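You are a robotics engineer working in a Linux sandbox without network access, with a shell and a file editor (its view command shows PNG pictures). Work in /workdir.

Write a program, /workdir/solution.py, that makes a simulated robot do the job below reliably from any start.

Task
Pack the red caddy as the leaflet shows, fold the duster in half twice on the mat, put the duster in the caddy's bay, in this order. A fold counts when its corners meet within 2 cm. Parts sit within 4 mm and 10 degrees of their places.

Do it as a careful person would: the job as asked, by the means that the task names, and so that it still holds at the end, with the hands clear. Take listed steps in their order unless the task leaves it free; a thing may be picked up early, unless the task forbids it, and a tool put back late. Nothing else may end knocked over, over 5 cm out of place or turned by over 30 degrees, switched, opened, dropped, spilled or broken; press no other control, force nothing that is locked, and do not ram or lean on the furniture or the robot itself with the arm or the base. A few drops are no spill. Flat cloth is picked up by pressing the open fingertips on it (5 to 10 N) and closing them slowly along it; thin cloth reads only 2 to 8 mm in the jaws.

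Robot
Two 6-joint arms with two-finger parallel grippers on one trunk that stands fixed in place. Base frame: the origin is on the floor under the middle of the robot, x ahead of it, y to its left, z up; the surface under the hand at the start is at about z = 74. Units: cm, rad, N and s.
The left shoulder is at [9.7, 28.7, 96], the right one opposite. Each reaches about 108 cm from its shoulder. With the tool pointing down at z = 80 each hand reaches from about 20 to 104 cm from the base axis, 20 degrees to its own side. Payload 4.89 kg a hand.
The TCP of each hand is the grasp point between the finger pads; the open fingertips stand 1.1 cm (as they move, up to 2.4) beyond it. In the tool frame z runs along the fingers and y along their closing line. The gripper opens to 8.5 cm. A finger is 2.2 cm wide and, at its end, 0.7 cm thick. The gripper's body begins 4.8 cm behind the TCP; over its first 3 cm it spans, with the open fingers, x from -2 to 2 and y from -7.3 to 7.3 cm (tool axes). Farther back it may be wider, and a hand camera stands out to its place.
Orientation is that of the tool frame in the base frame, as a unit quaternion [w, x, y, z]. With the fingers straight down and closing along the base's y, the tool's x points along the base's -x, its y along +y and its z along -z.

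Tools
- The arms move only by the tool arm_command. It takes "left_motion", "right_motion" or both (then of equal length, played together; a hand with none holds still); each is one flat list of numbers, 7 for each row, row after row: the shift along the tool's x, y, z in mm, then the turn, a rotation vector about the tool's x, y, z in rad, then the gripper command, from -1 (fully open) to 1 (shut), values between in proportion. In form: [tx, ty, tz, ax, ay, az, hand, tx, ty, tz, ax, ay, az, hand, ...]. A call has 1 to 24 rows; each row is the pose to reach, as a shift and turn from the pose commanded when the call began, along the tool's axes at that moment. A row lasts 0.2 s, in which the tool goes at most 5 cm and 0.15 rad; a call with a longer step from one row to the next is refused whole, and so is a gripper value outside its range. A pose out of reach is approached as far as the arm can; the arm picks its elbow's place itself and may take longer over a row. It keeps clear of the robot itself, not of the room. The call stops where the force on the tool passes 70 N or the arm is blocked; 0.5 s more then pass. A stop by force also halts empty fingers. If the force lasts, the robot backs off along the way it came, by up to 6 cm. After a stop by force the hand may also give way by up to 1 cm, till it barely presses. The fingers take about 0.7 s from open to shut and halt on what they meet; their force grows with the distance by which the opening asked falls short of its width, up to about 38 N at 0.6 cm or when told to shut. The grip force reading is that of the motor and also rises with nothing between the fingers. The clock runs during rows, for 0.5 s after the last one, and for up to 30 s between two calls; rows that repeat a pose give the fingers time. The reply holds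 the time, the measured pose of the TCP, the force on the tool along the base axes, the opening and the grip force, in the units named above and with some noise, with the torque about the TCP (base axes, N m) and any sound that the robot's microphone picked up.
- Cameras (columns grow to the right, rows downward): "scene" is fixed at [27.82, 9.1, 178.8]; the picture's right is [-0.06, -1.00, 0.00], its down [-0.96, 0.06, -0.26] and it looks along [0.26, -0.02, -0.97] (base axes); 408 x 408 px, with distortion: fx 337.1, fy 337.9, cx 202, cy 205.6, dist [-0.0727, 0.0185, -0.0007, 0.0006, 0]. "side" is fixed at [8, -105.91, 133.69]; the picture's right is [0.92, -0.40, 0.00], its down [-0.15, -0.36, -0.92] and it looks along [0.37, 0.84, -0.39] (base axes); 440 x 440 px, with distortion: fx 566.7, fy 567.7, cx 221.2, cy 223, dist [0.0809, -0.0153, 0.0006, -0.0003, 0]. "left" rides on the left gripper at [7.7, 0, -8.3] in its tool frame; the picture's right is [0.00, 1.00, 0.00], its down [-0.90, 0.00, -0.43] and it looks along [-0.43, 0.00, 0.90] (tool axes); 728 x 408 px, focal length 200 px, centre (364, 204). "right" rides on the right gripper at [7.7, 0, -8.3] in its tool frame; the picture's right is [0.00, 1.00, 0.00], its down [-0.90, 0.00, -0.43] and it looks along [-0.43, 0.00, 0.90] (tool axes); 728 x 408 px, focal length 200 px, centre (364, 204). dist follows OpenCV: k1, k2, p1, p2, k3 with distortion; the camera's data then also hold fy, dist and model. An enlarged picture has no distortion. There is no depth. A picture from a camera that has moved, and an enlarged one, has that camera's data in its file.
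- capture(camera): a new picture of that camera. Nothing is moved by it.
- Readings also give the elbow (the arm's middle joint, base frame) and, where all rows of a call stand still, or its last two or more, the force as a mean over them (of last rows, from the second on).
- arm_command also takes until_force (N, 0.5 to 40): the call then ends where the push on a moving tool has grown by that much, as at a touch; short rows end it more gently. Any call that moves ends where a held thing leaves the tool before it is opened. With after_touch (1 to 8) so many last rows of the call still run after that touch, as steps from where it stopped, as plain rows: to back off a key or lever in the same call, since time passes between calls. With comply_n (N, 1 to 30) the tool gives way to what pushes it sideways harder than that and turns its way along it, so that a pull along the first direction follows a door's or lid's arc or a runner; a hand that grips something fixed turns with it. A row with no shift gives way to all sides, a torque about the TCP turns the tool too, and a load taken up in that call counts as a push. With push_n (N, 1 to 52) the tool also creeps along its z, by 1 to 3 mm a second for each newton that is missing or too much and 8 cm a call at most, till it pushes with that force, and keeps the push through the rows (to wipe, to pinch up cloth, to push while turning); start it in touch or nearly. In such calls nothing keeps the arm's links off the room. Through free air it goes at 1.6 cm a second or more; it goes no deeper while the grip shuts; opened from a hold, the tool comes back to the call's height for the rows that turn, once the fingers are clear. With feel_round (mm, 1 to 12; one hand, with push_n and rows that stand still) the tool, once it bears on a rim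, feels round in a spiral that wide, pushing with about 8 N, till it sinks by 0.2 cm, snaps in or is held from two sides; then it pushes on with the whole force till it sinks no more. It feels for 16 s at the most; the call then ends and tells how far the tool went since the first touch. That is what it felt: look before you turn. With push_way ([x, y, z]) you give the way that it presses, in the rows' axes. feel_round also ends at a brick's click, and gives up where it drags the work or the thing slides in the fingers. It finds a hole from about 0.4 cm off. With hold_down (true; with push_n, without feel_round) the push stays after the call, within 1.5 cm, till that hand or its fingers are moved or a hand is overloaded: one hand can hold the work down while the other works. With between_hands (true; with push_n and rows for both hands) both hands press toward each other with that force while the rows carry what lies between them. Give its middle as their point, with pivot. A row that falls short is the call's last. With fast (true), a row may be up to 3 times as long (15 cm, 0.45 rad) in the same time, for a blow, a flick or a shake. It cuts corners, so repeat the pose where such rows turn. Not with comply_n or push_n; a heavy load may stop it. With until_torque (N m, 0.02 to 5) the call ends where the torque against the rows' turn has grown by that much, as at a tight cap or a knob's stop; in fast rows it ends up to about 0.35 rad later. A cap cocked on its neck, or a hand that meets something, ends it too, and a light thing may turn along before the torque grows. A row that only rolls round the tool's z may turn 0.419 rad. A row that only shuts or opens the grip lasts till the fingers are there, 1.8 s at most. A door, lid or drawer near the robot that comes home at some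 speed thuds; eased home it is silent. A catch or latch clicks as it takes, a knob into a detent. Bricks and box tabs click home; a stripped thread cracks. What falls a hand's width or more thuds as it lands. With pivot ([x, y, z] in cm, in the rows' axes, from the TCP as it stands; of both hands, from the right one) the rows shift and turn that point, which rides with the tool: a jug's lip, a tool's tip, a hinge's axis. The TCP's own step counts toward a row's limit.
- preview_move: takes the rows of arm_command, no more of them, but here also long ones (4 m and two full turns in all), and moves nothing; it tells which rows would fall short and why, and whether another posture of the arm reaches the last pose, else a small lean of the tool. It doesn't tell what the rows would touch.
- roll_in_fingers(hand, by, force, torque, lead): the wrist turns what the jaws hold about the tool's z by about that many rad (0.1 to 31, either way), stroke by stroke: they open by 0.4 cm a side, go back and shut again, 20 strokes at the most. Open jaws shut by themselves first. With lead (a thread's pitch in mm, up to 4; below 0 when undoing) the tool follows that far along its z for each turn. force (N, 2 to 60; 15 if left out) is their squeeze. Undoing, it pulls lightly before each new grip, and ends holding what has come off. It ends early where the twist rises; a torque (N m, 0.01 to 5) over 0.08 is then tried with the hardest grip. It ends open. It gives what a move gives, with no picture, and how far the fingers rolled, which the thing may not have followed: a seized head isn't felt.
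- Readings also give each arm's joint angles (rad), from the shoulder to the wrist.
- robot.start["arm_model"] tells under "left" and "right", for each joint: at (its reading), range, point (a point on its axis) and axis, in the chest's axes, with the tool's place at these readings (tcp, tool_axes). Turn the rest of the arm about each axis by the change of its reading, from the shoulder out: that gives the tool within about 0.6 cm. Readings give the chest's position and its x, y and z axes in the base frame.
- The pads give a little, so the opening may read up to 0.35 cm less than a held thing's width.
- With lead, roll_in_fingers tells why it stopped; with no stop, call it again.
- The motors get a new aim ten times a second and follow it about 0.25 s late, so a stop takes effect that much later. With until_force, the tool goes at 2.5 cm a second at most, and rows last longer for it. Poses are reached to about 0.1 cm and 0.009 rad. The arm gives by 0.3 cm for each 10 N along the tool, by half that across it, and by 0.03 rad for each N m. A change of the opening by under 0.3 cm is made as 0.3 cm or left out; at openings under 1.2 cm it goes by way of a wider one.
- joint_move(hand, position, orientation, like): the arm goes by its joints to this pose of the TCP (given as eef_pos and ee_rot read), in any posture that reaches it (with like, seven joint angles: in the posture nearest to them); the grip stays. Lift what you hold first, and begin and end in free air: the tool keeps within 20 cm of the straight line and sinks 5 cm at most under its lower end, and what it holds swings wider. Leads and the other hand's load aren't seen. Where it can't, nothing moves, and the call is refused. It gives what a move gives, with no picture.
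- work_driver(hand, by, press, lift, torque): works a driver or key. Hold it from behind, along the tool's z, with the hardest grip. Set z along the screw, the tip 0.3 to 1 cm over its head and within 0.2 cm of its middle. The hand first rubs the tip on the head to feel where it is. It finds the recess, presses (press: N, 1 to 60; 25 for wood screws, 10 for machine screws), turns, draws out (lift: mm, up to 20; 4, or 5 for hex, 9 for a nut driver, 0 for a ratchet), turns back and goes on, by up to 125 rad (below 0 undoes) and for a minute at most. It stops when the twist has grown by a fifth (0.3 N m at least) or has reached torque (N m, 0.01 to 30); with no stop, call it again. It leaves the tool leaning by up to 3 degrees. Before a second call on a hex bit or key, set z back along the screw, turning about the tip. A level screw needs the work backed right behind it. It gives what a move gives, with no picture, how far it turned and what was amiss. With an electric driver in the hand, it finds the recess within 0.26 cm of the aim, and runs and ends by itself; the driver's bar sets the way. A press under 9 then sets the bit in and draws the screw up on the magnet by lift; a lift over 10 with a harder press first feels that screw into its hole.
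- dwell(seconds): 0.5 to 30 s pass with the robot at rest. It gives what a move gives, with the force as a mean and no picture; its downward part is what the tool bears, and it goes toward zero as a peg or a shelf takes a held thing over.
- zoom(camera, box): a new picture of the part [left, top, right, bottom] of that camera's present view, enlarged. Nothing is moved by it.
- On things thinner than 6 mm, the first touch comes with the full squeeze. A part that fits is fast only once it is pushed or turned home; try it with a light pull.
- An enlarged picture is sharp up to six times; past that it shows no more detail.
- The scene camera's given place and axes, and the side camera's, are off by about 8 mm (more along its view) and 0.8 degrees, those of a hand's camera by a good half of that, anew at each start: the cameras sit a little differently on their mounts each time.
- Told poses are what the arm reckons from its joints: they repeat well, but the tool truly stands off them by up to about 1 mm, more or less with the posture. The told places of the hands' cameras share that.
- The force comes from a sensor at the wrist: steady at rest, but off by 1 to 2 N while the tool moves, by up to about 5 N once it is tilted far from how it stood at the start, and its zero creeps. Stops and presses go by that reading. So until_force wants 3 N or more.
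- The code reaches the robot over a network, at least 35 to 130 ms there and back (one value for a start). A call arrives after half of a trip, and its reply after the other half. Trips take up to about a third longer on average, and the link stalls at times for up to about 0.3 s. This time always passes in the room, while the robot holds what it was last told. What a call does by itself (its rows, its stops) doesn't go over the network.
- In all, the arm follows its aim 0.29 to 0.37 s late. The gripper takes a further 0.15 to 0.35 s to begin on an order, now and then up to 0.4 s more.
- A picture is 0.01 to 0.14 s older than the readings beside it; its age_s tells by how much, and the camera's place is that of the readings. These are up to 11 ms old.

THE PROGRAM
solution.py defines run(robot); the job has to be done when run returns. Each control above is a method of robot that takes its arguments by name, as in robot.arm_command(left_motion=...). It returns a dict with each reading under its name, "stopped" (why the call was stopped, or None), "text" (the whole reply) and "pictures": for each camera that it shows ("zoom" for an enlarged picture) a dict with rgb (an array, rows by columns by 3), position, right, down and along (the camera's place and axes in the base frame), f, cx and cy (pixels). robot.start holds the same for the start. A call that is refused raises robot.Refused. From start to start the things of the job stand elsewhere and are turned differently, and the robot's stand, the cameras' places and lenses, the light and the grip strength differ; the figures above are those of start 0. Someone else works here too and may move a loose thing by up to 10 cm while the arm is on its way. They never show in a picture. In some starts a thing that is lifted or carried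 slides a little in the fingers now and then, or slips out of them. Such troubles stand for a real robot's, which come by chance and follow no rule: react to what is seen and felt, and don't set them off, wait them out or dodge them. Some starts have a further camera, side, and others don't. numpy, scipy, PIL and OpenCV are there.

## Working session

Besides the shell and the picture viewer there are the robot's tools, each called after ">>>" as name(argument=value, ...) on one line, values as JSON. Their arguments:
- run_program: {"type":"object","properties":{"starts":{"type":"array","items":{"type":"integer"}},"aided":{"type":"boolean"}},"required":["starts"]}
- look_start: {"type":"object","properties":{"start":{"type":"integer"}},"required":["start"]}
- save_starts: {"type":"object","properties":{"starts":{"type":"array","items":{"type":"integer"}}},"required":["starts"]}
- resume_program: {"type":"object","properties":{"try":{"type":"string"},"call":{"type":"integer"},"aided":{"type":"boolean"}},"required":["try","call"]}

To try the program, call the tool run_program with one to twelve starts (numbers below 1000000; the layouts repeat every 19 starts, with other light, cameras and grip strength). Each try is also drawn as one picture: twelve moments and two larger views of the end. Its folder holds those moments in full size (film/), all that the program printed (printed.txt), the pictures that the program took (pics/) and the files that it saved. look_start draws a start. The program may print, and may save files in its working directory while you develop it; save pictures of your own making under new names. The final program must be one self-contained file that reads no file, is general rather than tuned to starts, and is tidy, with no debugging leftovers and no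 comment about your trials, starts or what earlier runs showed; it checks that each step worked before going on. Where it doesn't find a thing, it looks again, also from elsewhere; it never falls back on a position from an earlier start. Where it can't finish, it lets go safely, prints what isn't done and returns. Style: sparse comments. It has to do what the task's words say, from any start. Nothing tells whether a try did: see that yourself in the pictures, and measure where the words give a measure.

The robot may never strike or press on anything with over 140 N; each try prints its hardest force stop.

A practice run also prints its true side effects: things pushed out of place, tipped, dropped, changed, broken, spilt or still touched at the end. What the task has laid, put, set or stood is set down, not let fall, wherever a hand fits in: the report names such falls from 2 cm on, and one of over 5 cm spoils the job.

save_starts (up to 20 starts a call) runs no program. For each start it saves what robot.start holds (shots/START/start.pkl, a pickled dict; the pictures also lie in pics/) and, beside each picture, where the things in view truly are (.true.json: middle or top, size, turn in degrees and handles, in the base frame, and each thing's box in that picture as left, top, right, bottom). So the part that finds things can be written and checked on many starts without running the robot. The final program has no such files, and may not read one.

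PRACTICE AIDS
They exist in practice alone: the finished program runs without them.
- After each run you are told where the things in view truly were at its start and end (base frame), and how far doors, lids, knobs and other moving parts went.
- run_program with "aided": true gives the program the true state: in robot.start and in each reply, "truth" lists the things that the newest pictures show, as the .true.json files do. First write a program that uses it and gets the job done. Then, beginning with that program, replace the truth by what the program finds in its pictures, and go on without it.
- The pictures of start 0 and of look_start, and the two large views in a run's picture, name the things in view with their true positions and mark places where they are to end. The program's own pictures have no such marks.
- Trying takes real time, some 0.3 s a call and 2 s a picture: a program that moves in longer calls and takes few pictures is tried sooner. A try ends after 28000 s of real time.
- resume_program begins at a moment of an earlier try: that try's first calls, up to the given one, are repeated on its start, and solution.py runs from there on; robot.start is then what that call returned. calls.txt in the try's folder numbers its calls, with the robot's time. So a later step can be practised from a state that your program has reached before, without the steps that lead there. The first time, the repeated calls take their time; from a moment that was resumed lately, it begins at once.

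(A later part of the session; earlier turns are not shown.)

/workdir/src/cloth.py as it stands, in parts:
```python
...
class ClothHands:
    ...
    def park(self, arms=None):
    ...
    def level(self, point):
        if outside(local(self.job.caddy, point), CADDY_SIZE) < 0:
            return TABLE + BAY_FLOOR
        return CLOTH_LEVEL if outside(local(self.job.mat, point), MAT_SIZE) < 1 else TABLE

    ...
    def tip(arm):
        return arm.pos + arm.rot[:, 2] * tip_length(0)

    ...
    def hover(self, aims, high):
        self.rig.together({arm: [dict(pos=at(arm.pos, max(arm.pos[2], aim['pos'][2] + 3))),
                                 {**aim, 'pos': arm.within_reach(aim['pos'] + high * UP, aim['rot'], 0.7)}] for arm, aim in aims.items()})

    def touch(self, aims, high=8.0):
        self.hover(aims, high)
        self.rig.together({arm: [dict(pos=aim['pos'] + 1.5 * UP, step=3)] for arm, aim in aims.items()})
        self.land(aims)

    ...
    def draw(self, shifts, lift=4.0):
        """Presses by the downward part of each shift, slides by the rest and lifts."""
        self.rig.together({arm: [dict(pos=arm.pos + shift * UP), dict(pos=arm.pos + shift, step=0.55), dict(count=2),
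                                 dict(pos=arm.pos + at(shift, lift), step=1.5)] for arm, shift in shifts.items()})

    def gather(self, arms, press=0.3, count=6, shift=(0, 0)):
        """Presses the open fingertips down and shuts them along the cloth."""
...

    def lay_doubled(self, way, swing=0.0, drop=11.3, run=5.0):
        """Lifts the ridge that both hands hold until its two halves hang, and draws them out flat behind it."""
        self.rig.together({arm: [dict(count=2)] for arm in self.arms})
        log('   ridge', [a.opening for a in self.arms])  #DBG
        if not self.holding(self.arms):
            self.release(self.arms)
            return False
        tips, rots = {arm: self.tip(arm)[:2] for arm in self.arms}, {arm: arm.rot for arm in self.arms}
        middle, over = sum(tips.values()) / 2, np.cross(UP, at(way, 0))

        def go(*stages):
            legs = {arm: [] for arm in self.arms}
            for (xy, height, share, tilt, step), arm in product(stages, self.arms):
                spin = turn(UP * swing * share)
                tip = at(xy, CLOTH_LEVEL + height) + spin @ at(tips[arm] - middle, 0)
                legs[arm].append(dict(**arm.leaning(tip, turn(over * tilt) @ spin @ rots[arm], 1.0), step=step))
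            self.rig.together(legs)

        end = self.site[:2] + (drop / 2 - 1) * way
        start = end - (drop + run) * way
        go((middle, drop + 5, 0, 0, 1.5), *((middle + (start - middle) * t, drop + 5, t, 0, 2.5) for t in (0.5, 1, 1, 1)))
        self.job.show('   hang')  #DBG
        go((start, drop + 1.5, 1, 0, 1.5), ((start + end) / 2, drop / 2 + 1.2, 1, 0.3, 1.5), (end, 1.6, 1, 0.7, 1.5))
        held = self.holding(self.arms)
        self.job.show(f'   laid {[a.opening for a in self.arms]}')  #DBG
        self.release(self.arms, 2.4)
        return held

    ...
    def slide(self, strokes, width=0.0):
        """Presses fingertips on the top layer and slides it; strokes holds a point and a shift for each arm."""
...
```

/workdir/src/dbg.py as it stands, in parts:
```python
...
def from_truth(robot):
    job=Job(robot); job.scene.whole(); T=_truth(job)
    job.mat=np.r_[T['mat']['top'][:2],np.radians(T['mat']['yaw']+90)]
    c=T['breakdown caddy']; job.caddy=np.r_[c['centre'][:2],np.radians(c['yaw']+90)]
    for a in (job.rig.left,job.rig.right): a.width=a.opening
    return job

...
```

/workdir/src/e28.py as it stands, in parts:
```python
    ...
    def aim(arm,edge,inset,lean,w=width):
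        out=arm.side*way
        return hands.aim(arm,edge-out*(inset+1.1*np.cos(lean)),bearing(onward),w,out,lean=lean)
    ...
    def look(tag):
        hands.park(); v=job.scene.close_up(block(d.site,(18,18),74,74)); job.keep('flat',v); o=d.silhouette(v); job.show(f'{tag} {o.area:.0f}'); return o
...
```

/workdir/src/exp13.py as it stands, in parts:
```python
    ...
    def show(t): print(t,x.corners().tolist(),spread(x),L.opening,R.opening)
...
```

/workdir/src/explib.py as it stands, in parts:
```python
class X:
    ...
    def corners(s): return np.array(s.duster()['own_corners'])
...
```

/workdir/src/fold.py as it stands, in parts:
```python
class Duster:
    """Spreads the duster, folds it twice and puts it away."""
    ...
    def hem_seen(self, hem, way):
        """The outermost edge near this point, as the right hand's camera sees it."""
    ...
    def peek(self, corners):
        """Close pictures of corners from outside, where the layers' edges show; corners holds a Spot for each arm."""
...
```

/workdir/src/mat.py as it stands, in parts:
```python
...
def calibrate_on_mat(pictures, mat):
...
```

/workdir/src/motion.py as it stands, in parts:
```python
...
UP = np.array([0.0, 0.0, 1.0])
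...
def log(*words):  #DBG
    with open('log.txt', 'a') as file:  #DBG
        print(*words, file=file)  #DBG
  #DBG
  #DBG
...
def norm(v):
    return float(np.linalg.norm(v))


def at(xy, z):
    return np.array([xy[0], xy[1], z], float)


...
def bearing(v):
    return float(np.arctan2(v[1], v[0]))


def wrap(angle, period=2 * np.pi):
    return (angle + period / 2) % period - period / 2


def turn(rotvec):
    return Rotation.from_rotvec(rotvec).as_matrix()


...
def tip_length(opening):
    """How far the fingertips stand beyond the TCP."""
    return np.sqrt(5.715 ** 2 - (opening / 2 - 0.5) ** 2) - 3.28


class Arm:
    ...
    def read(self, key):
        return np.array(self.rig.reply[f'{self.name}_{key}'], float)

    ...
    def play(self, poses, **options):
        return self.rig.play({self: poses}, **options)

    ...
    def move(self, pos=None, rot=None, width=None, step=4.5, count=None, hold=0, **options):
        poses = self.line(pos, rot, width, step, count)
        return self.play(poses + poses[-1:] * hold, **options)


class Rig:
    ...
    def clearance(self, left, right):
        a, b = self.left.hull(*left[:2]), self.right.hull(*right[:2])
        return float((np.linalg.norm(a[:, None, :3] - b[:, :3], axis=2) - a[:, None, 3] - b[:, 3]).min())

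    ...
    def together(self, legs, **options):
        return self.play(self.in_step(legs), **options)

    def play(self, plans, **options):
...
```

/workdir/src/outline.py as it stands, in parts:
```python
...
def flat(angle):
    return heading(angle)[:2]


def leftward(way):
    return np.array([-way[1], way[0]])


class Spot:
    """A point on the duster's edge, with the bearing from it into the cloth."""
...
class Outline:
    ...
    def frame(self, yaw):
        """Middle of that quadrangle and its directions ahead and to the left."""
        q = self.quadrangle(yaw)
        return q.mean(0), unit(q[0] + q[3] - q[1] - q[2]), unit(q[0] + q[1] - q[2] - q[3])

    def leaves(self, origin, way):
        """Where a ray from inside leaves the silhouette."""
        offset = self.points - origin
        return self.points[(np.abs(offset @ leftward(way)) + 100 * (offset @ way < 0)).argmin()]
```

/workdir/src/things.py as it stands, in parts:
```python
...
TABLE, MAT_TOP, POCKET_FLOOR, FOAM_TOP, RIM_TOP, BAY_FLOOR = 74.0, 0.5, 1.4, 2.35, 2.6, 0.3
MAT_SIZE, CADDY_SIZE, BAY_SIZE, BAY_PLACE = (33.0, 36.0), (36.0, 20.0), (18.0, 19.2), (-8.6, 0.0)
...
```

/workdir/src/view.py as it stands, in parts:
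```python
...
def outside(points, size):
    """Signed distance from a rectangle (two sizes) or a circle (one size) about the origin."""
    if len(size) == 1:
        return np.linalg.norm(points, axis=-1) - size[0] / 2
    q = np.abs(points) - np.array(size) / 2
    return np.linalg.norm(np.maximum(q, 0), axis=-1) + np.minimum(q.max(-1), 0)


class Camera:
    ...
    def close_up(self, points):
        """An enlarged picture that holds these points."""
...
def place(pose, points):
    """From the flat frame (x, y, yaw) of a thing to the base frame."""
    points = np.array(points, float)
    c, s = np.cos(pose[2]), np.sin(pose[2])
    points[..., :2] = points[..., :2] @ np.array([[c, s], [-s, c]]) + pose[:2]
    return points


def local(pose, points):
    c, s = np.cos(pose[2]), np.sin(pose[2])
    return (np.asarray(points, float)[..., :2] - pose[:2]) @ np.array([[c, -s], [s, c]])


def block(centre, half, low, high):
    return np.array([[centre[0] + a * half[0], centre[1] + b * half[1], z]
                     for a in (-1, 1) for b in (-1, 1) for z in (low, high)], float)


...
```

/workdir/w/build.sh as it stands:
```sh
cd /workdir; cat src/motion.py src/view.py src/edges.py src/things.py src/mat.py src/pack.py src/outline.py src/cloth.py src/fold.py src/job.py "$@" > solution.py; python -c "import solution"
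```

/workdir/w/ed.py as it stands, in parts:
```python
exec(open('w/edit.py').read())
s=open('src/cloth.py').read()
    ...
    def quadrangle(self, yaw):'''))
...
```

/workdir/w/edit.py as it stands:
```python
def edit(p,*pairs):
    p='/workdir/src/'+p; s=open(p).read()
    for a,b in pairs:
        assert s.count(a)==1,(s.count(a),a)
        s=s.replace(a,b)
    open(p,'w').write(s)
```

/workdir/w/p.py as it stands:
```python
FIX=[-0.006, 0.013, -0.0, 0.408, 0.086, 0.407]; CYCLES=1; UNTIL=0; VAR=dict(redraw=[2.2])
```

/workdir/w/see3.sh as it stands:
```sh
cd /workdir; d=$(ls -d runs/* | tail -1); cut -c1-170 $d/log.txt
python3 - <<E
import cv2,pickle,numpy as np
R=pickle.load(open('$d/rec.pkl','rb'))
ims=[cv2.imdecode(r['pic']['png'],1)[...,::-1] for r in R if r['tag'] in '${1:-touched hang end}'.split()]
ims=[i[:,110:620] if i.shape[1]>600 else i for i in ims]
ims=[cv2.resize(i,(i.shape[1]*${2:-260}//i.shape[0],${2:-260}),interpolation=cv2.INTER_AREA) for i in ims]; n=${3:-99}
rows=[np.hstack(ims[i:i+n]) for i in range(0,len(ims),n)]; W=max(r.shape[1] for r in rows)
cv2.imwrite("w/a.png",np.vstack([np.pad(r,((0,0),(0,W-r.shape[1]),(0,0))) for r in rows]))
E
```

View /workdir/w/a.png

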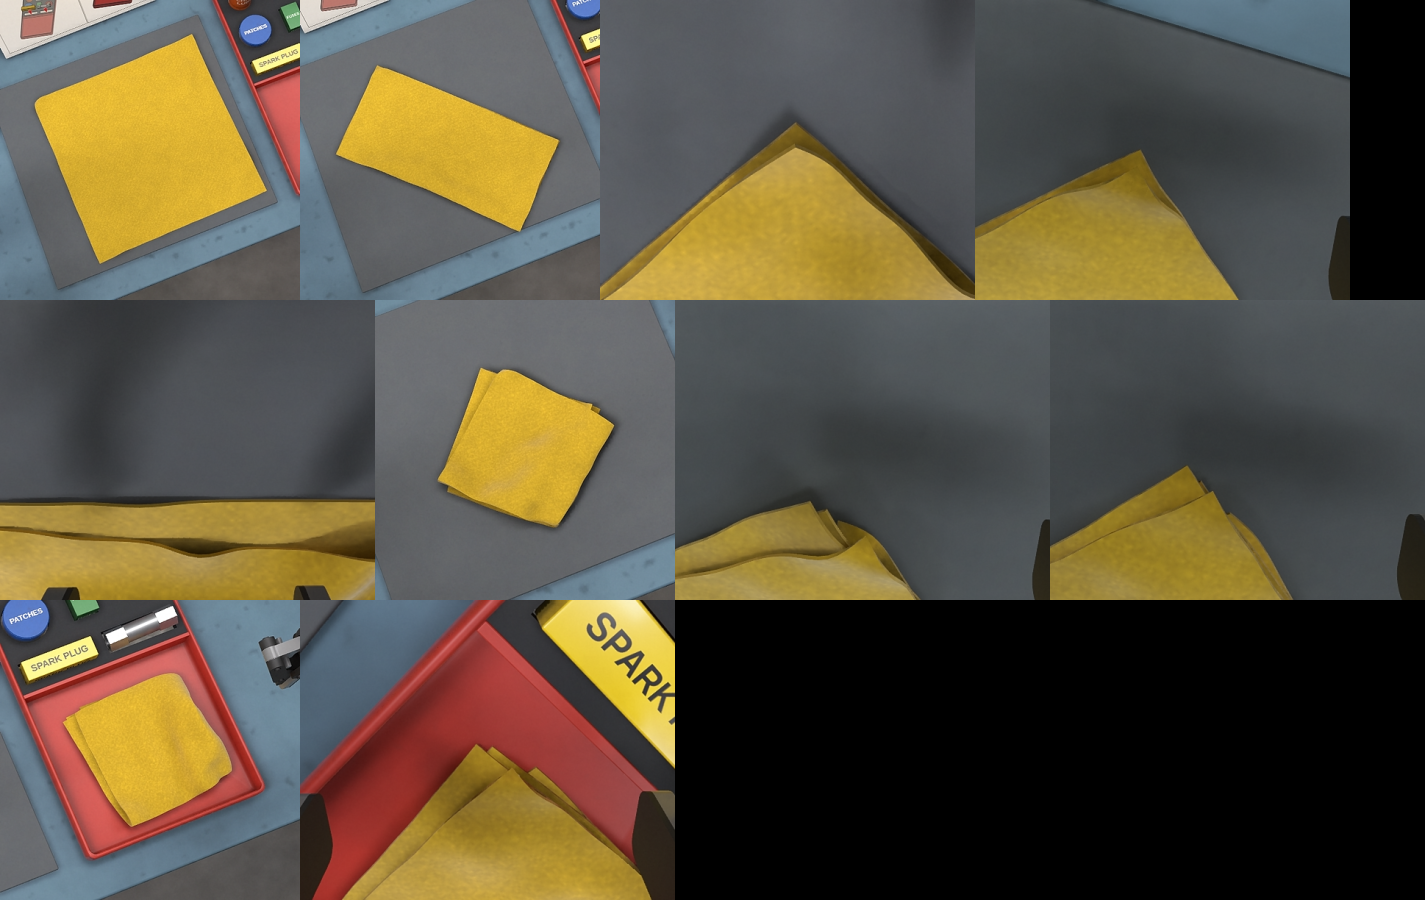

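```bash
cd /workdir; grep -n "" runs/095_start7/calls.txt | awk '$2>350 && $2<380' | cut -c1-60; sed -n 1,64p src/e28.py | cut -c1-220
cat > src/e31.py <<'E'

def run(robot):
    job=from_truth(robot); d=Duster(job); hands=d.hands; hands.park(); L,R=d.arms
    job.scene.fix=calibrate_on_mat([job.scene.close_up(place(job.mat,block((0,0),(22,24),74,76))).picture],job.mat)
    o=d.look(); keep=hands.site.copy(); d.first_way=flat(np.pi/2+0.0); 
    middle,_,across=o.frame(d.site[2])
    aims={arm:hands.aim(arm,o.leaves(middle,arm.side*across)-arm.side*1.4*across,bearing(across)+np.pi/2,5.6,arm.side*across) for arm in d.arms}
    hands.touch(aims); hands.gather(d.arms)
    hands.site[1]+=31; hands.lay_doubled(flat(np.pi)); hands.site[1]+=10
    o=d.look(); job.show('strip'); job.keep('c',job.scene.close_up(block(o.centre,(20,20),74,75)))
    middle,way,on=o.frame(np.pi); hem=o.leaves(middle,-way)
    for press in (0.2,0.6):
        hands.touch({L:hands.aim(L,hem+1.8*way,bearing(on),5.6)}); hands.gather([L],press=press); job.show(f'gathered {L.opening}')
        L.move(L.pos+4*UP,step=1,hold=2); job.show(f'lifted {L.opening}'); job.keep('c',job.scene.close_up(block(o.centre,(20,20),74,75)))
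        L.move(L.pos-3.5*UP,step=1); L.move(width=5.6); L.move(L.pos+5*UP)
E
sh w/build.sh src/dbg.py src/e31.py
```

```text
142:142 351.2 s arm_command
143:143 355.5 s arm_command
144:144 355.6 s zoom
145:145 355.7 s zoom
146:146 360.2 s arm_command
147:147 360.2 s zoom
148:148 360.3 s zoom
149:149 364.9 s arm_command
150:150 367.9 s arm_command
151:151 369.2 s arm_command
152:152 371.1 s arm_command
153:153 373.9 s arm_command
154:154 377.7 s arm_command
155:155 377.8 s zoom
156:156 378.9 s arm_command

def hem_seen(self, hem, way):
    view = self.job.hand_camera.close_up(block(hem, (4, 4), CLOTH_LEVEL, CLOTH_LEVEL))
    self.job.keep('hem', view)
    steps = np.arange(-3, 3, 0.05)
    points = hem + np.linspace(-1.5, 1.5, 7)[:, None, None] * leftward(way) + steps[:, None] * way
    seen = sample(yellow(view.rgb), view.project(np.insert(points, 2, CLOTH_LEVEL, axis=-1)))
    return hem + way * np.median(steps[seen.argmax(1)]) if seen.any(1).all() else None
def fold2(d,outline,push=2.2,regrip=1,inset=0.25,lean=0.4,press=0.25,width=5.6,cwidth=5.6,shift=0.0,back=2.6,final=0.4,gap=2.2,lean2=0.0,lift=0.3,press2=0.0):
    job=d.job; hands,(left,right)=d.hands,d.arms
    middle,way,onward=outline.frame(bearing(d.first_way)); middle=middle+shift*onward
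    hem,crease=outline.leaves(middle,-way),outline.leaves(middle,way)
    def aim(arm,edge,inset,lean,w=width):
        out=arm.side*way
        return hands.aim(arm,edge-out*(inset+1.1*np.cos(lean)),bearing(onward),w,out,lean=lean)
    def pic(tag): job.keep(tag,job.hand_camera.close_up(block(hands.tip(right),(5,5),hands.tip(right)[2]-2,hands.tip(right)[2]+2)))
    if push:
        hands.touch({right:aim(right,hem,0,0,5.6)}); pressed=right.pos-0.1*UP
        right.follow(dict(pos=pressed),dict(pos=pressed+at(push*way,0),step=0.5),dict(count=1)); job.show('  pushed')
    hands.hover({left:aim(left,crease,0.2,0.35,cwidth),right:aim(right,hem,0,lean)},3 if push else 8)
    seen=hem_seen(d,hem,way); log('  hem',round((seen-hem)@way,2))
    hands.touch({left:aim(left,crease,0.2,0.35,cwidth),right:aim(right,seen,inset,lean)},3); pic('hem')
    hands.gather(d.arms,press=press); right.move(count=2); job.show(f'  gathered {[a.opening for a in d.arms]}'); pic('hem')
    if regrip==2:
        base=right.pos+0.25*UP
        right.follow(dict(pos=base+0.3*UP),dict(width=gap),dict(count=1))
        first,last=aim(right,seen,back-1.1,lean2,gap),aim(right,seen,final-1.1,lean2,gap)
        right.move(first['pos']+0.9*UP,first['rot'],step=0.8)
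        right.move(first['pos']-0.7*UP,step=0.3,until_force=3); pic('hem'); log('  z',hands.tip(right)[2]-74.5)
        z=right.pos[2]-press2
        right.follow(dict(pos=at(right.pos,z)),dict(pos=at(last['pos'],z),step=0.5),dict(count=2)); job.show('  drawn'); pic('hem')
        right.follow(dict(pos=at(last['pos']+0.9*at(way,0),z+0.6)),dict(count=1)); right.move(at(right.pos,z+lift)); right.move(width=0)
        job.show(f'  regripped {[a.opening for a in d.arms]}'); pic('hem')
    elif regrip:
        eased=right.pos+0.35*UP
        right.follow(dict(pos=eased),dict(width=2.2),dict(pos=eased-at(0.6*way,0),step=0.4),dict(count=2)); right.move(width=0)
        job.show(f'  regripped {[a.opening for a in d.arms]}'); pic('hem')
    if not hands.holding(d.arms): hands.release(d.arms); return False
    return hands.lay_doubled(onward)
def first(job,d,o):
    way,on=d.first_way,d.second_way
    q=o.quadrangle(d.site[2]); m=q.mean(0); across=unit(q[0]+q[1]-q[2]-q[3])
    c=job.corners(); l=local(d.site,c)
    names={i:('T' if l[i,0]>0 else 'B')+('b' if l[i,1]>0 else 'a') for i in range(4)}
    job.frame=(d.site[:2],-on,-way,names); log(names)
    d.fold_once([o.leaves(m,across),o.leaves(m,-across)])
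    return names
def run(robot):
    job=from_truth(robot); d=Duster(job); hands=d.hands
    if FIX is None:
        R=d.arms[1]; pics=[]
        for xy,yaw,h in (((-12,-14),0,12),((-12,-14),1.4,20),((10,-14),-1.0,12),((-10,8),0.4,16)):
            R.move(R.within_reach(at(place(job.mat,xy),74+h),tool_down(yaw)),tool_down(yaw),hold=1); pics.append(job.hand_camera.whole().picture)
        job.hand_camera.fix=calibrate_on_mat(pics,job.mat); log('FIX',job.hand_camera.fix.round(3).tolist())
    else: job.hand_camera.fix=np.array(FIX)
    hands.park(); way,on=d.first_way,d.second_way
    job.scene.fix=calibrate_on_mat([job.scene.close_up(place(job.mat,block((0,0),(22,24),74,76))).picture],job.mat)
    def look(tag):
        hands.park(); v=job.scene.close_up(block(d.site,(18,18),74,74)); job.keep('flat',v); o=d.silhouette(v); job.show(f'{tag} {o.area:.0f}'); return o
    o=d.look(); names=NAMES or first(job,d,o); job.frame=(d.site[:2],-on,-way,names)
    o=look('FOLD1')
    log(P); fold2(d,o,**P); o=look('FOLD2')
    c=job.corners().mean(0)[:2]; k=o.nearest(c+2*unit(c-o.centre))
    job.keep('flat',d.peek({d.arms[1]:Spot(o.point(k),bearing(o.centre-c))})[0])
```

>>> resume_program(try="083_start7", call=111, aided=true)

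```text
start 7: the program ran to its end; ended at 369 s after 39 calls; force stops 0; side effects: none; picture: runs/096_start7/film.png
truly, at the start (base frame, cm): breakdown caddy middle [61.5, -28.5, 75.3], turned -90.0 degrees; chain lube can middle [71.0, -8.5, 79.4], turned -90.0 degrees; brake fluid bottle middle [71.0, 13.5, 78.4], turned -90.0 degrees; bulb carton middle [71.0, 2.5, 77.3], turned -90.0 degrees; patch tin middle [60.5, 2.5, 75.7], turned -90.0 degrees; fuse carton middle [50.5, -8.5, 75.6], turned -90.0 degrees; tape roll middle [60.5, 13.5, 75.4], turned -90.0 degrees; spark plug carton middle [60.5, -8.5, 75.6], turned -90.0 degrees; box spanner middle [50.5, 7.5, 75.5], turned -90.0 degrees; duster middle [77.4, 34.6, 76.0], its own corners [[70.3, 40.4, 75.8], [75.2, 34.4, 74.3], [72.9, 29.0, 74.1], [83.1, 41.6, 74.1]], 24% lying open; mat top [60.5, 2.5, 74.5], turned -90.0 degrees; caddy's bay top [52.9, -28.5, 74.3], turned -90.0 degrees; rubber mat middle [60.5, 2.5, 74.2], turned -90.0 degrees
truly, at the end (base frame, cm): breakdown caddy middle [61.5, -28.5, 75.3], turned -90.0 degrees; chain lube can middle [76.0, -22.3, 80.3], turned -90.0 degrees; brake fluid bottle middle [76.1, -28.5, 79.3], turned -90.0 degrees; bulb carton middle [76.2, -34.7, 78.2], turned -90.0 degrees; patch tin middle [70.0, -22.3, 76.6], turned -91.0 degrees; fuse carton middle [70.0, -28.7, 76.5], turned -90.0 degrees; tape roll middle [70.1, -34.8, 76.3], turned -90.0 degrees; spark plug carton middle [64.4, -23.9, 76.5], turned -90.0 degrees; box spanner middle [64.5, -33.4, 76.9], turned -90.0 degrees; duster middle [60.6, 33.9, 74.6], its own corners [[66.7, 21.1, 74.1], [66.9, 45.5, 74.5], [68.7, 44.8, 75.1], [69.1, 25.2, 74.1]],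 47% lying open; mat top [60.5, 2.5, 74.5], turned -90.0 degrees; caddy's bay top [52.9, -28.5, 74.3], turned -90.0 degrees; rubber mat middle [60.5, 2.5, 74.2], turned -90.0 degrees; leaflet middle [91.4, -4.9, 87.3], turned -89.0 degrees
```

```bash
cd /workdir; sh w/see3.sh c 300 5
```

```text
   ridge [0.29, 0.68]
   hang t 325.7 [[70.7, 18.9, 79.7], [70.0, 46.4, 78.7], [71.5, 47.2, 78.4], [70.3, 20.1, 78.4]] 0.09 [1.7, 1.8, 26.3, 27.1, 27.5, 28.3]
   laid [0.29, 0.6] t 330.2 [[64.6, 19.1, 74.7], [65.2, 46.7, 74.3], [66.1, 47.3, 74.9], [66.2, 19.9, 74.6]] 0.5 [1.2, 1.8, 26.8, 27.4, 27.6, 28.2]
strip t 336.2 [[64.6, 19.1, 74.7], [65.2, 46.6, 74.2], [66.1, 47.2, 74.8], [66.1, 19.9, 74.6]] 0.51 [1.2, 1.7, 26.7, 27.3, 27.5, 28.1]
gathered 0.91 t 348.9 [[66.5, 21.3, 74.1], [67.2, 44.0, 74.6], [68.1, 44.4, 75.4], [68.0, 22.9, 74.1]] 0.46 [1.3, 2.2, 21.1, 21.5, 22.7, 23.2]
lifted 0.91 t 350.8 [[66.5, 21.2, 74.1], [67.2, 44.5, 74.6], [68.7, 43.8, 75.0], [68.7, 24.6, 74.1]] 0.47 [1.7, 4.0, 19.2, 20.0, 22.7, 23.3]
gathered 0.36 t 363.4 [[67.7, 23.4, 74.2], [67.9, 43.3, 74.6], [69.3, 42.5, 75.4], [69.4, 28.1, 74.1]] 0.43 [1.8, 5.0, 14.5, 15.3, 19.2, 19.9]
lifted 0.36 t 365.3 [[67.9, 24.1, 74.2], [67.9, 41.8, 74.6], [69.4, 41.0, 75.3], [69.4, 28.9, 74.1]] 0.4 [1.8, 5.0, 12.2, 13.0, 17.0, 17.7]
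```

View /workdir/w/a.png

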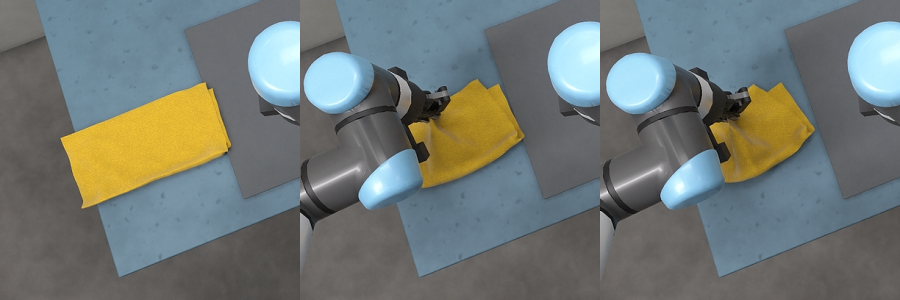

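```bash
cd /workdir; cp src/cloth.py w/cloth_v2.py; cp src/fold.py w/fold_v2.py; python - <<'E'
exec(open('w/edit.py').read())
edit('cloth.py',("def lay_doubled(self, way, swing=0.0, drop=11.3, run=5.0):","def lay_doubled(self, way, swing=0.0, centre=None, drop=11.3, run=5.0):"),
("end = self.site[:2] + (drop / 2 - 1) * way","end = (self.site[:2] if centre is None else centre) + (drop / 2 - 1) * way"),
("outside(local(self.job.mat, point), MAT_SIZE) < 1 else TABLE","outside(local(self.job.mat, point), MAT_SIZE) < 0.8 else TABLE"))
E
cat > src/e32.py <<'E'

def first(job,d,o,over=2.8):
    hands=d.hands; L,R=d.arms; middle,ahead,across=o.frame(d.site[2]); way=-flat(d.site[2]+np.pi/2)
    c=job.corners(); l=local(np.r_[middle,d.site[2]],c)
    names={i:('T' if l[i,1]>0 else 'B')+('b' if l[i,0]>0 else 'a') for i in range(4)}; log(names)
    job.frame=(job.mat[:2],flat(d.site[2]),-way,names)
    swing=wrap(d.site[2]-bearing(ahead))
    aims={arm:hands.aim(arm,o.leaves(middle,arm.side*ahead)-arm.side*1.4*ahead,bearing(across),5.6,arm.side*(ahead+across),swing) for arm in d.arms}
    log('clear',d.rig.clearance(*((aims[a]['pos'],aims[a]['rot']) for a in d.arms)))
    hands.touch(aims); hands.gather(d.arms)
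    hands.lay_doubled(way,swing,place(job.mat,(local(job.mat,d.site)[0],18+over-6.4)))
    return names
def second(job,d,o,press=0.3,lean=0.35,off=1.6,cin=1.6,swing=np.pi/4,hpress=None):
    hands=d.hands; L,R=d.arms; middle,ahead,across=o.frame(d.site[2])
    hem,crease=o.leaves(middle,across),o.leaves(middle,-across); over=local(job.mat,hem)[1]-18; log('overhang',over)
    aims={L:hands.aim(L,hem-(over-off)*across,bearing(ahead),5.6,across,swing,lean),R:hands.aim(R,crease+cin*across,bearing(ahead),5.6,-across,swing,lean)}
    log('clear',d.rig.clearance(*((aims[a]['pos'],aims[a]['rot']) for a in d.arms)))
    hands.touch(aims); log('z',[round(hands.tip(a)[2]-74,2) for a in d.arms])
    job.keep('c',job.left_camera.close_up(block(hem,(6,6),74,75)))
    if hpress: L.move(L.pos-(hpress-press)*UP)
    hands.gather(d.arms,press=press); d.rig.together({a:[dict(count=2)] for a in d.arms}); job.show(f'  gathered {[a.opening for a in d.arms]} {L.read("contact_force")[2]}')
    job.keep('c',job.left_camera.close_up(block(hem,(6,6),74,75)))
    on=turn(UP*swing)[:2,:2]@-ahead; job.frame=(d.site[:2],-on,-leftward(on),job.frame[3])
    hands.lay_doubled(on,swing)
    return on
def run(robot):
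    job=from_truth(robot); d=Duster(job); hands=d.hands; hands.park(); L,R=d.arms
    job.scene.fix=calibrate_on_mat([job.scene.close_up(place(job.mat,block((0,0),(22,24),74,76))).picture],job.mat)
    def look(tag):
        o=d.look(); job.keep('c',job.scene.close_up(block(o.centre,(16,16),74,75))); job.show(f'{tag} {o.area:.0f}'); return o
    names=NAMES or first(job,d,d.look()); job.frame=(job.mat[:2],flat(d.site[2]),flat(d.site[2]+np.pi/2),names)
    o=look('FOLD1'); log(P); on=second(job,d,o,**P); o=look('FOLD2')
    k=o.quadrangle(bearing(on))[2]; job.keep('c',d.peek({L:Spot(k,bearing(o.centre-k))})[0])
E
echo "NAMES=None; P=dict()" > w/p.py
sh w/build.sh src/dbg.py src/e32.py w/p.py
```

```text
(no output)
```

>>> resume_program(try="083_start7", call=111, aided=true)

```text
start 7: the program ran to its end; ended at 376 s after 38 calls; force stops 0; side effects: none; picture: runs/097_start7/film.png
truly, at the start (base frame, cm): breakdown caddy middle [61.5, -28.5, 75.3], turned -90.0 degrees; chain lube can middle [71.0, -8.5, 79.4], turned -90.0 degrees; brake fluid bottle middle [71.0, 13.5, 78.4], turned -90.0 degrees; bulb carton middle [71.0, 2.5, 77.3], turned -90.0 degrees; patch tin middle [60.5, 2.5, 75.7], turned -90.0 degrees; fuse carton middle [50.5, -8.5, 75.6], turned -90.0 degrees; tape roll middle [60.5, 13.5, 75.4], turned -90.0 degrees; spark plug carton middle [60.5, -8.5, 75.6], turned -90.0 degrees; box spanner middle [50.5, 7.5, 75.5], turned -90.0 degrees; duster middle [77.4, 34.6, 76.0], its own corners [[70.3, 40.4, 75.8], [75.2, 34.4, 74.3], [72.9, 29.0, 74.1], [83.1, 41.6, 74.1]], 24% lying open; mat top [60.5, 2.5, 74.5], turned -90.0 degrees; caddy's bay top [52.9, -28.5, 74.3], turned -90.0 degrees; rubber mat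 middle [60.5, 2.5, 74.2], turned -90.0 degrees
truly, at the end (base frame, cm): breakdown caddy middle [61.5, -28.5, 75.3], turned -90.0 degrees; chain lube can middle [76.0, -22.3, 80.3], turned -90.0 degrees; brake fluid bottle middle [76.1, -28.5, 79.3], turned -90.0 degrees; bulb carton middle [76.2, -34.7, 78.2], turned -90.0 degrees; patch tin middle [70.0, -22.3, 76.6], turned -91.0 degrees; fuse carton middle [70.0, -28.7, 76.5], turned -90.0 degrees; tape roll middle [70.1, -34.8, 76.3], turned -90.0 degrees; spark plug carton middle [64.4, -23.9, 76.5], turned -90.0 degrees; box spanner middle [64.5, -33.4, 76.9], turned -90.0 degrees; duster middle [62.5, 1.8, 75.8], its own corners [[64.8, 7.6, 75.4], [59.3, 10.7, 75.0], [58.6, 11.3, 75.6], [70.0, 7.3, 75.1]], 31% lying open; mat top [60.5, 2.5, 74.5], turned -90.0 degrees; caddy's bay top [52.9, -28.5, 74.3], turned -90.0 degrees; rubber mat middle [60.5, 2.5, 74.2], turned -90.0 degrees; leaflet middle [91.4, -4.9, 87.3], turned -89.0 degrees
```

```bash
cd /workdir; sh w/see3.sh c 260 5
```

```text
{0: 'Ba', 1: 'Ta', 2: 'Tb', 3: 'Bb'}
clear 6.015423715362534
   ridge [0.31, 0.29]
   hang t324 Ba(-15.6,26.3,5.1) Bb(11.8,26.4,5.3) Ta(-15.4,26.5,5.2) Tb(12.1,27.8,5.4) [0.3, 1.4]
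   laid [0.31, 0.23] t329 Ba(-15.7,20.6,-0.1) Bb(12.0,20.5,0.0) Ta(-15.4,20.7,0.0) Tb(12.2,20.8,0.2) [0.3, 0.4]
FOLD1 369 t335 Ba(-15.6,20.6,-0.1) Bb(12.0,20.5,0.0) Ta(-15.4,20.8,-0.1) Tb(12.3,20.8,0.2) [0.3, 0.5]
{}
overhang 2.865792444737746
clear 6.506577752628141
z [np.float64(0.26), np.float64(0.6)]
  gathered [0.23, 0.29] 6.2 t355 Ba(-13.0,21.1,-0.4) Bb(9.5,21.4,0.0) Ta(-12.6,20.5,-0.2) Tb(9.0,21.4,0.4) [0.6, 0.7]
   ridge [0.23, 0.29]
   hang t361 Ba(7.7,0.2,0.1) Bb(13.0,-3.4,0.1) Ta(10.6,6.6,5.8) Tb(13.9,6.3,5.3) 11.8
   laid [0.23, 0.23] t366 Ba(7.8,-1.1,1.1) Bb(10.8,-5.3,0.8) Ta(6.5,4.9,0.5) Tb(6.6,6.0,1.1) [1.2, 5.1]
FOLD2 242 t372 Ba(7.9,-1.1,0.9) Bb(11.2,-5.1,0.6) Ta(6.5,5.1,0.5) Tb(6.4,6.0,1.1) [1.1, 5.2]
```

View /workdir/w/a.png

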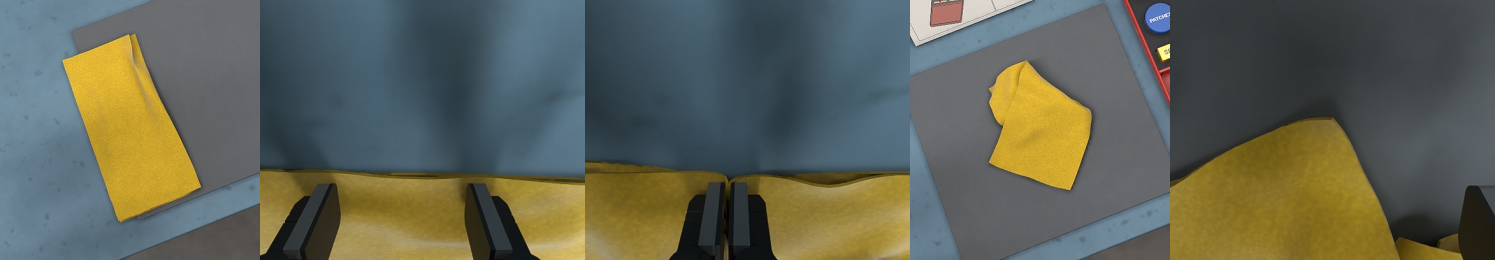

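```bash
cd /workdir; awk '$2>329 && $2<340' runs/097_start7/calls.txt
echo "NAMES={0: 'Ba', 1: 'Ta', 2: 'Tb', 3: 'Bb'}; P=dict(hpress=0.8,lean=0.1)" > w/p.py
sh w/build.sh src/dbg.py src/e32.py w/p.py
```

```text
129 331.0 s arm_command
130 335.3 s arm_command
131 335.4 s zoom
132 335.5 s zoom
```

>>> resume_program(try="097_start7", call=131, aided=true)

```text
start 7: the program ran to its end; ended at 376 s after 27 calls; force stops 0; side effects: none; picture: runs/098_start7/film.png
truly, at the start (base frame, cm): breakdown caddy middle [61.5, -28.5, 75.3], turned -90.0 degrees; chain lube can middle [71.0, -8.5, 79.4], turned -90.0 degrees; brake fluid bottle middle [71.0, 13.5, 78.4], turned -90.0 degrees; bulb carton middle [71.0, 2.5, 77.3], turned -90.0 degrees; patch tin middle [60.5, 2.5, 75.7], turned -90.0 degrees; fuse carton middle [50.5, -8.5, 75.6], turned -90.0 degrees; tape roll middle [60.5, 13.5, 75.4], turned -90.0 degrees; spark plug carton middle [60.5, -8.5, 75.6], turned -90.0 degrees; box spanner middle [50.5, 7.5, 75.5], turned -90.0 degrees; duster middle [77.4, 34.6, 76.0], its own corners [[70.3, 40.4, 75.8], [75.2, 34.4, 74.3], [72.9, 29.0, 74.1], [83.1, 41.6, 74.1]], 24% lying open; mat top [60.5, 2.5, 74.5], turned -90.0 degrees; caddy's bay top [52.9, -28.5, 74.3], turned -90.0 degrees; rubber mat middle [60.5, 2.5, 74.2], turned -90.0 degrees
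truly, at the end (base frame, cm): breakdown caddy middle [61.5, -28.5, 75.3], turned -90.0 degrees; chain lube can middle [76.0, -22.3, 80.3], turned -90.0 degrees; brake fluid bottle middle [76.1, -28.5, 79.3], turned -90.0 degrees; bulb carton middle [76.2, -34.7, 78.2], turned -90.0 degrees; patch tin middle [70.0, -22.3, 76.6], turned -91.0 degrees; fuse carton middle [70.0, -28.7, 76.5], turned -90.0 degrees; tape roll middle [70.1, -34.8, 76.3], turned -90.0 degrees; spark plug carton middle [64.4, -23.9, 76.5], turned -90.0 degrees; box spanner middle [64.5, -33.4, 76.9], turned -90.0 degrees; duster middle [59.0, 2.3, 75.1], its own corners [[58.9, 12.3, 74.7], [57.0, 10.6, 75.4], [59.0, 10.8, 76.2], [59.3, 11.1, 75.6]], 27% lying open; mat top [60.5, 2.5, 74.5], turned -90.0 degrees; caddy's bay top [52.9, -28.5, 74.3], turned -90.0 degrees; rubber mat middle [60.5, 2.5, 74.2], turned -90.0 degrees; leaflet middle [91.4, -4.9, 87.3], turned -89.0 degrees
```

```bash
cd /workdir; sh w/see3.sh c 260 5
```

```text
FOLD1 370 t338 Ba(-15.6,20.6,-0.1) Bb(12.0,20.5,0.0) Ta(-15.4,20.8,-0.1) Tb(12.3,20.8,0.2) [0.3, 0.5]
{'hpress': 0.8, 'lean': 0.1}
overhang 2.9544489812385883
clear 3.498255727971088
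z [np.float64(-0.02), np.float64(0.35)]
  gathered [0.39, 0.23] 9.9 t356 Ba(-13.1,21.6,-0.4) Bb(9.4,21.1,0.0) Ta(-12.5,21.5,-0.2) Tb(9.4,20.9,0.4) [0.4, 0.6]
   ridge [0.39, 0.23]
   hang t361 Ba(11.2,5.9,3.9) Bb(13.3,5.1,5.0) Ta(10.1,6.6,5.9) Tb(13.8,5.3,5.5) 3.9
   laid [0.36, 0.23] t366 Ba(7.4,6.5,0.2) Bb(6.8,5.4,1.1) Ta(4.3,6.2,1.0) Tb(6.3,5.3,1.7) 3.2
FOLD2 205 t372 Ba(7.4,6.5,0.2) Bb(6.8,5.4,1.1) Ta(4.8,6.7,0.9) Tb(6.3,5.4,1.7) 2.6
```

View /workdir/w/a.png

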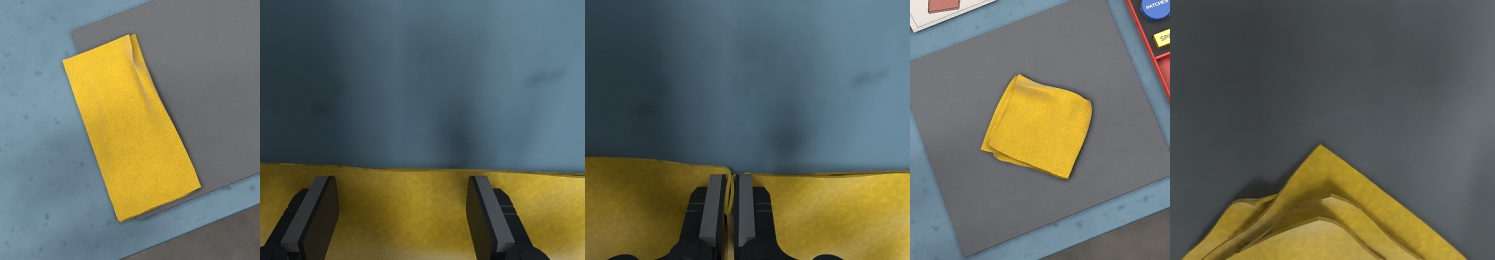

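```bash
cd /workdir; python - <<'E'
s=open('src/e32.py').read()
s=s.replace("    if hpress: L.move(L.pos-(hpress-press)*UP)\n","    if hpress: L.move(L.pos-(hpress-press)*UP,hold=2); log('F',L.read('contact_force'),hands.tip(L)[2]-74,L.read('eef_pos')[2]-L.pos[2])\n")
s=s.replace("hands.gather(d.arms,press=press);","hands.gather(d.arms,press=press,count=count);").replace("hpress=None)","hpress=None,count=6)")
open('src/e32.py','w').write(s)
E
echo "NAMES={0: 'Ba', 1: 'Ta', 2: 'Tb', 3: 'Bb'}; P=dict(hpress=1.5,lean=0.1,count=10,cin=1.2)" > w/p.py
sh w/build.sh src/dbg.py src/e32.py w/p.py
```

```text
(no output)
```

>>> resume_program(try="097_start7", call=131, aided=true)

```text
start 7: the program ran to its end; ended at 405 s after 27 calls; force stops 0; side effects: none; picture: runs/099_start7/film.png
truly, at the start (base frame, cm): breakdown caddy middle [61.5, -28.5, 75.3], turned -90.0 degrees; chain lube can middle [71.0, -8.5, 79.4], turned -90.0 degrees; brake fluid bottle middle [71.0, 13.5, 78.4], turned -90.0 degrees; bulb carton middle [71.0, 2.5, 77.3], turned -90.0 degrees; patch tin middle [60.5, 2.5, 75.7], turned -90.0 degrees; fuse carton middle [50.5, -8.5, 75.6], turned -90.0 degrees; tape roll middle [60.5, 13.5, 75.4], turned -90.0 degrees; spark plug carton middle [60.5, -8.5, 75.6], turned -90.0 degrees; box spanner middle [50.5, 7.5, 75.5], turned -90.0 degrees; duster middle [77.4, 34.6, 76.0], its own corners [[70.3, 40.4, 75.8], [75.2, 34.4, 74.3], [72.9, 29.0, 74.1], [83.1, 41.6, 74.1]], 24% lying open; mat top [60.5, 2.5, 74.5], turned -90.0 degrees; caddy's bay top [52.9, -28.5, 74.3], turned -90.0 degrees; rubber mat middle [60.5, 2.5, 74.2], turned -90.0 degrees
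truly, at the end (base frame, cm): breakdown caddy middle [61.5, -28.5, 75.3], turned -90.0 degrees; chain lube can middle [76.0, -22.3, 80.3], turned -90.0 degrees; brake fluid bottle middle [76.1, -28.5, 79.3], turned -90.0 degrees; bulb carton middle [76.2, -34.7, 78.2], turned -90.0 degrees; patch tin middle [70.0, -22.3, 76.6], turned -91.0 degrees; fuse carton middle [70.0, -28.7, 76.5], turned -90.0 degrees; tape roll middle [70.1, -34.8, 76.3], turned -90.0 degrees; spark plug carton middle [64.4, -23.9, 76.5], turned -90.0 degrees; box spanner middle [64.5, -33.4, 76.9], turned -90.0 degrees; duster middle [58.5, 3.5, 75.1], its own corners [[58.3, 13.2, 74.6], [56.5, 11.7, 74.9], [57.2, 12.7, 75.9], [57.9, 12.4, 75.5]], 26% lying open; mat top [60.5, 2.5, 74.5], turned -90.0 degrees; caddy's bay top [52.9, -28.5, 74.3], turned -90.0 degrees; rubber mat middle [60.5, 2.5, 74.2], turned -90.0 degrees; leaflet middle [91.4, -4.9, 87.3], turned -89.0 degrees
```

```bash
cd /workdir; sh w/see3.sh c 260 5
```

```text
FOLD1 370 t338 Ba(-15.6,20.6,-0.1) Bb(12.0,20.5,0.0) Ta(-15.4,20.8,-0.1) Tb(12.3,20.8,0.2) [0.3, 0.5]
{'hpress': 1.5, 'lean': 0.1, 'count': 10, 'cin': 1.2}
overhang 2.956750757302345
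clear 3.9018397973662147
z [np.float64(-0.03), np.float64(1.23)]
F [-2.2  0.2 24.6] -1.2319138914080128 1.0300000000000011
  gathered [0.39, 0.23] 45.7 t384 Ba(-13.0,22.6,-0.4) Bb(9.4,22.0,0.1) Ta(-11.6,23.0,-0.4) Tb(9.5,22.4,0.5) [0.6, 1.5]
   ridge [0.39, 0.23]
   hang t390 Ba(11.8,8.1,4.5) Bb(13.7,7.5,5.6) Ta(9.9,8.3,6.3) Tb(15.2,8.2,6.2) 5.4
   laid [0.39, 0.23] t394 Ba(7.5,7.5,0.2) Bb(6.6,7.3,1.0) Ta(5.2,7.8,0.4) Tb(6.4,8.0,1.4) 2.4
FOLD2 195 t400 Ba(7.6,7.5,0.1) Bb(6.8,7.3,1.0) Ta(5.3,7.8,0.4) Tb(6.5,8.0,1.4) 2.4
```

View /workdir/w/a.png

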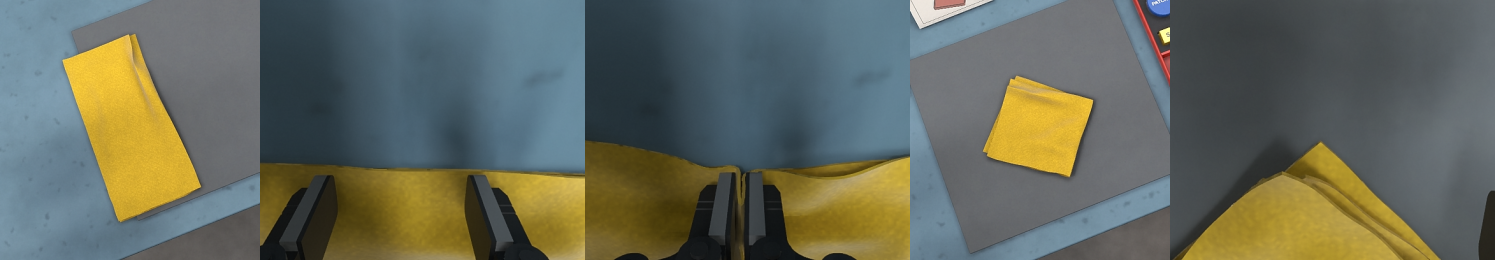

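```bash
cd /workdir; cat > src/e33.py <<'E'

def sweep(hands,arms,way,press=0.25,count=12,lag=2):
    plans={}
    for arm in arms:
        p=arm.pos-press*UP; w0=arm.width; ws=np.r_[np.linspace(w0,0,count+1),[0]*lag]; late=np.r_[[w0]*lag,ws[:-lag]] if lag else ws
        plans[arm]=[(p-arm.rot[:,2]*(tip_length(l)-tip_length(w0))+at(way*(w0-l)/2,0),arm.rot,w) for w,l in zip(ws,late)]
    hands.rig.play(plans)
def second(job,d,o,push=2.4,slant=0.9,at_b=2.8,lean=0.4,inset=1.65,press=0.25,lag=2,width=5.6,shift=0.0,tilt=0.0,pw=0.0,asym=1.0):
    hands,(left,right)=d.hands,d.arms
    middle,way,onward=o.frame(bearing(d.first_way)); middle=middle+shift*onward
    hem,crease=o.leaves(middle,-way),o.leaves(middle,way)
    def aim(arm,edge,inset,lean=0.0,w=width): return hands.aim(arm,edge-arm.side*way*inset,bearing(onward),w,arm.side*way,lean=lean)
    def pic(): job.keep('c',job.hand_camera.close_up(block(hem,(7,7),74,76)))
    at_crease=aim(left,crease,1.6,0.35)
    hands.touch({right:aim(right,hem-at_b*onward,1.4,0,pw)})
    hands.draw({right:at(push*way+slant*onward,-0.1)},2.5)
    hands.hover({left:at_crease,right:aim(right,hem,1,lean)},3); pic()
    edge=d.hem_seen(hem,way); job.show(f'  pushed {(edge-hem)@way:.2f}')
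    hands.touch({left:at_crease,right:aim(right,edge,inset,lean)},3); pic(); log('z',[round(hands.tip(a)[2]-74.5,2) for a in d.arms])
    sweep(hands,d.arms,asym*onward,press,lag=lag); job.show(f'  gathered {[a.opening for a in d.arms]}'); pic()
    return hands.lay_doubled(onward)
def run(robot):
    job=from_truth(robot); job.hand_camera.fix=np.array(FIX); d=Duster(job); hands=d.hands; hands.park(); L,R=d.arms; way,on=d.first_way,d.second_way
    job.scene.fix=calibrate_on_mat([job.scene.close_up(place(job.mat,block((0,0),(22,24),74,76))).picture],job.mat)
    def look(tag,keep=1):
        o=d.look(); keep and job.keep('c',job.scene.close_up(block(o.centre,(12,12),74,75))); job.show(f'{tag} {o.area:.0f}'); return o
    job.frame=(d.site[:2],-on,-way,NAMES); ix={n:i for i,n in NAMES.items()}
    o=look('FOLD1',0); log(P); second(job,d,o,**P); o=look('FOLD2')
    spot=Spot(o.quadrangle(bearing(way))[2],bearing(on+way)); job.keep('c',d.peek({L:spot})[0])
    c=job.corners(); out=-flat(spot.inward); rest=c[[ix[n] for n in ('Ta','Ba','Bb')],:2]
    err=(rest.max(0)+rest.min(0))/2-c[ix['Tb'],:2]; err=err+out*max(0.3,0.3-err@out)
    if norm(err)<5:
        hands.slide({L:(c[ix['Tb'],:2]-0.9*out,err)}); job.show(f' nudged by {err.round(1)}'); job.keep('c',d.peek({L:spot})[0])
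E
echo "FIX=[-0.006, 0.013, -0.0, 0.408, 0.086, 0.407]; NAMES={0: 'Bb', 1: 'Tb', 2: 'Ta', 3: 'Ba'}; P=dict()" > w/p.py
sh w/build.sh src/dbg.py src/e33.py w/p.py
```

```text
(no output)
```

>>> resume_program(try="095_start7", call=144, aided=true)

```text
start 7: the program ran to its end; ended at 414 s after 37 calls; force stops 0; side effects: none; picture: runs/100_start7/film.png
truly, at the start (base frame, cm): breakdown caddy middle [61.5, -28.5, 75.3], turned -90.0 degrees; chain lube can middle [71.0, -8.5, 79.4], turned -90.0 degrees; brake fluid bottle middle [71.0, 13.5, 78.4], turned -90.0 degrees; bulb carton middle [71.0, 2.5, 77.3], turned -90.0 degrees; patch tin middle [60.5, 2.5, 75.7], turned -90.0 degrees; fuse carton middle [50.5, -8.5, 75.6], turned -90.0 degrees; tape roll middle [60.5, 13.5, 75.4], turned -90.0 degrees; spark plug carton middle [60.5, -8.5, 75.6], turned -90.0 degrees; box spanner middle [50.5, 7.5, 75.5], turned -90.0 degrees; duster middle [77.4, 34.6, 76.0], its own corners [[70.3, 40.4, 75.8], [75.2, 34.4, 74.3], [72.9, 29.0, 74.1], [83.1, 41.6, 74.1]], 24% lying open; mat top [60.5, 2.5, 74.5], turned -90.0 degrees; caddy's bay top [52.9, -28.5, 74.3], turned -90.0 degrees; rubber mat middle [60.5, 2.5, 74.2], turned -90.0 degrees
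truly, at the end (base frame, cm): breakdown caddy middle [61.5, -28.5, 75.3], turned -90.0 degrees; chain lube can middle [76.0, -22.3, 80.3], turned -90.0 degrees; brake fluid bottle middle [76.1, -28.5, 79.3], turned -90.0 degrees; bulb carton middle [76.2, -34.7, 78.2], turned -90.0 degrees; patch tin middle [70.0, -22.3, 76.6], turned -91.0 degrees; fuse carton middle [70.0, -28.7, 76.5], turned -90.0 degrees; tape roll middle [70.1, -34.8, 76.3], turned -90.0 degrees; spark plug carton middle [64.4, -23.9, 76.5], turned -90.0 degrees; box spanner middle [64.5, -33.4, 76.9], turned -90.0 degrees; duster middle [58.8, 2.4, 75.1], its own corners [[68.6, 2.4, 74.6], [67.5, 2.2, 75.1], [65.5, 2.6, 74.6], [68.2, 2.1, 74.6]], 26% lying open; mat top [60.5, 2.5, 74.5], turned -90.0 degrees; caddy's bay top [52.9, -28.5, 74.3], turned -90.0 degrees; rubber mat middle [60.5, 2.5, 74.2], turned -90.0 degrees; leaflet middle [91.4, -4.9, 87.3], turned -89.0 degrees
```

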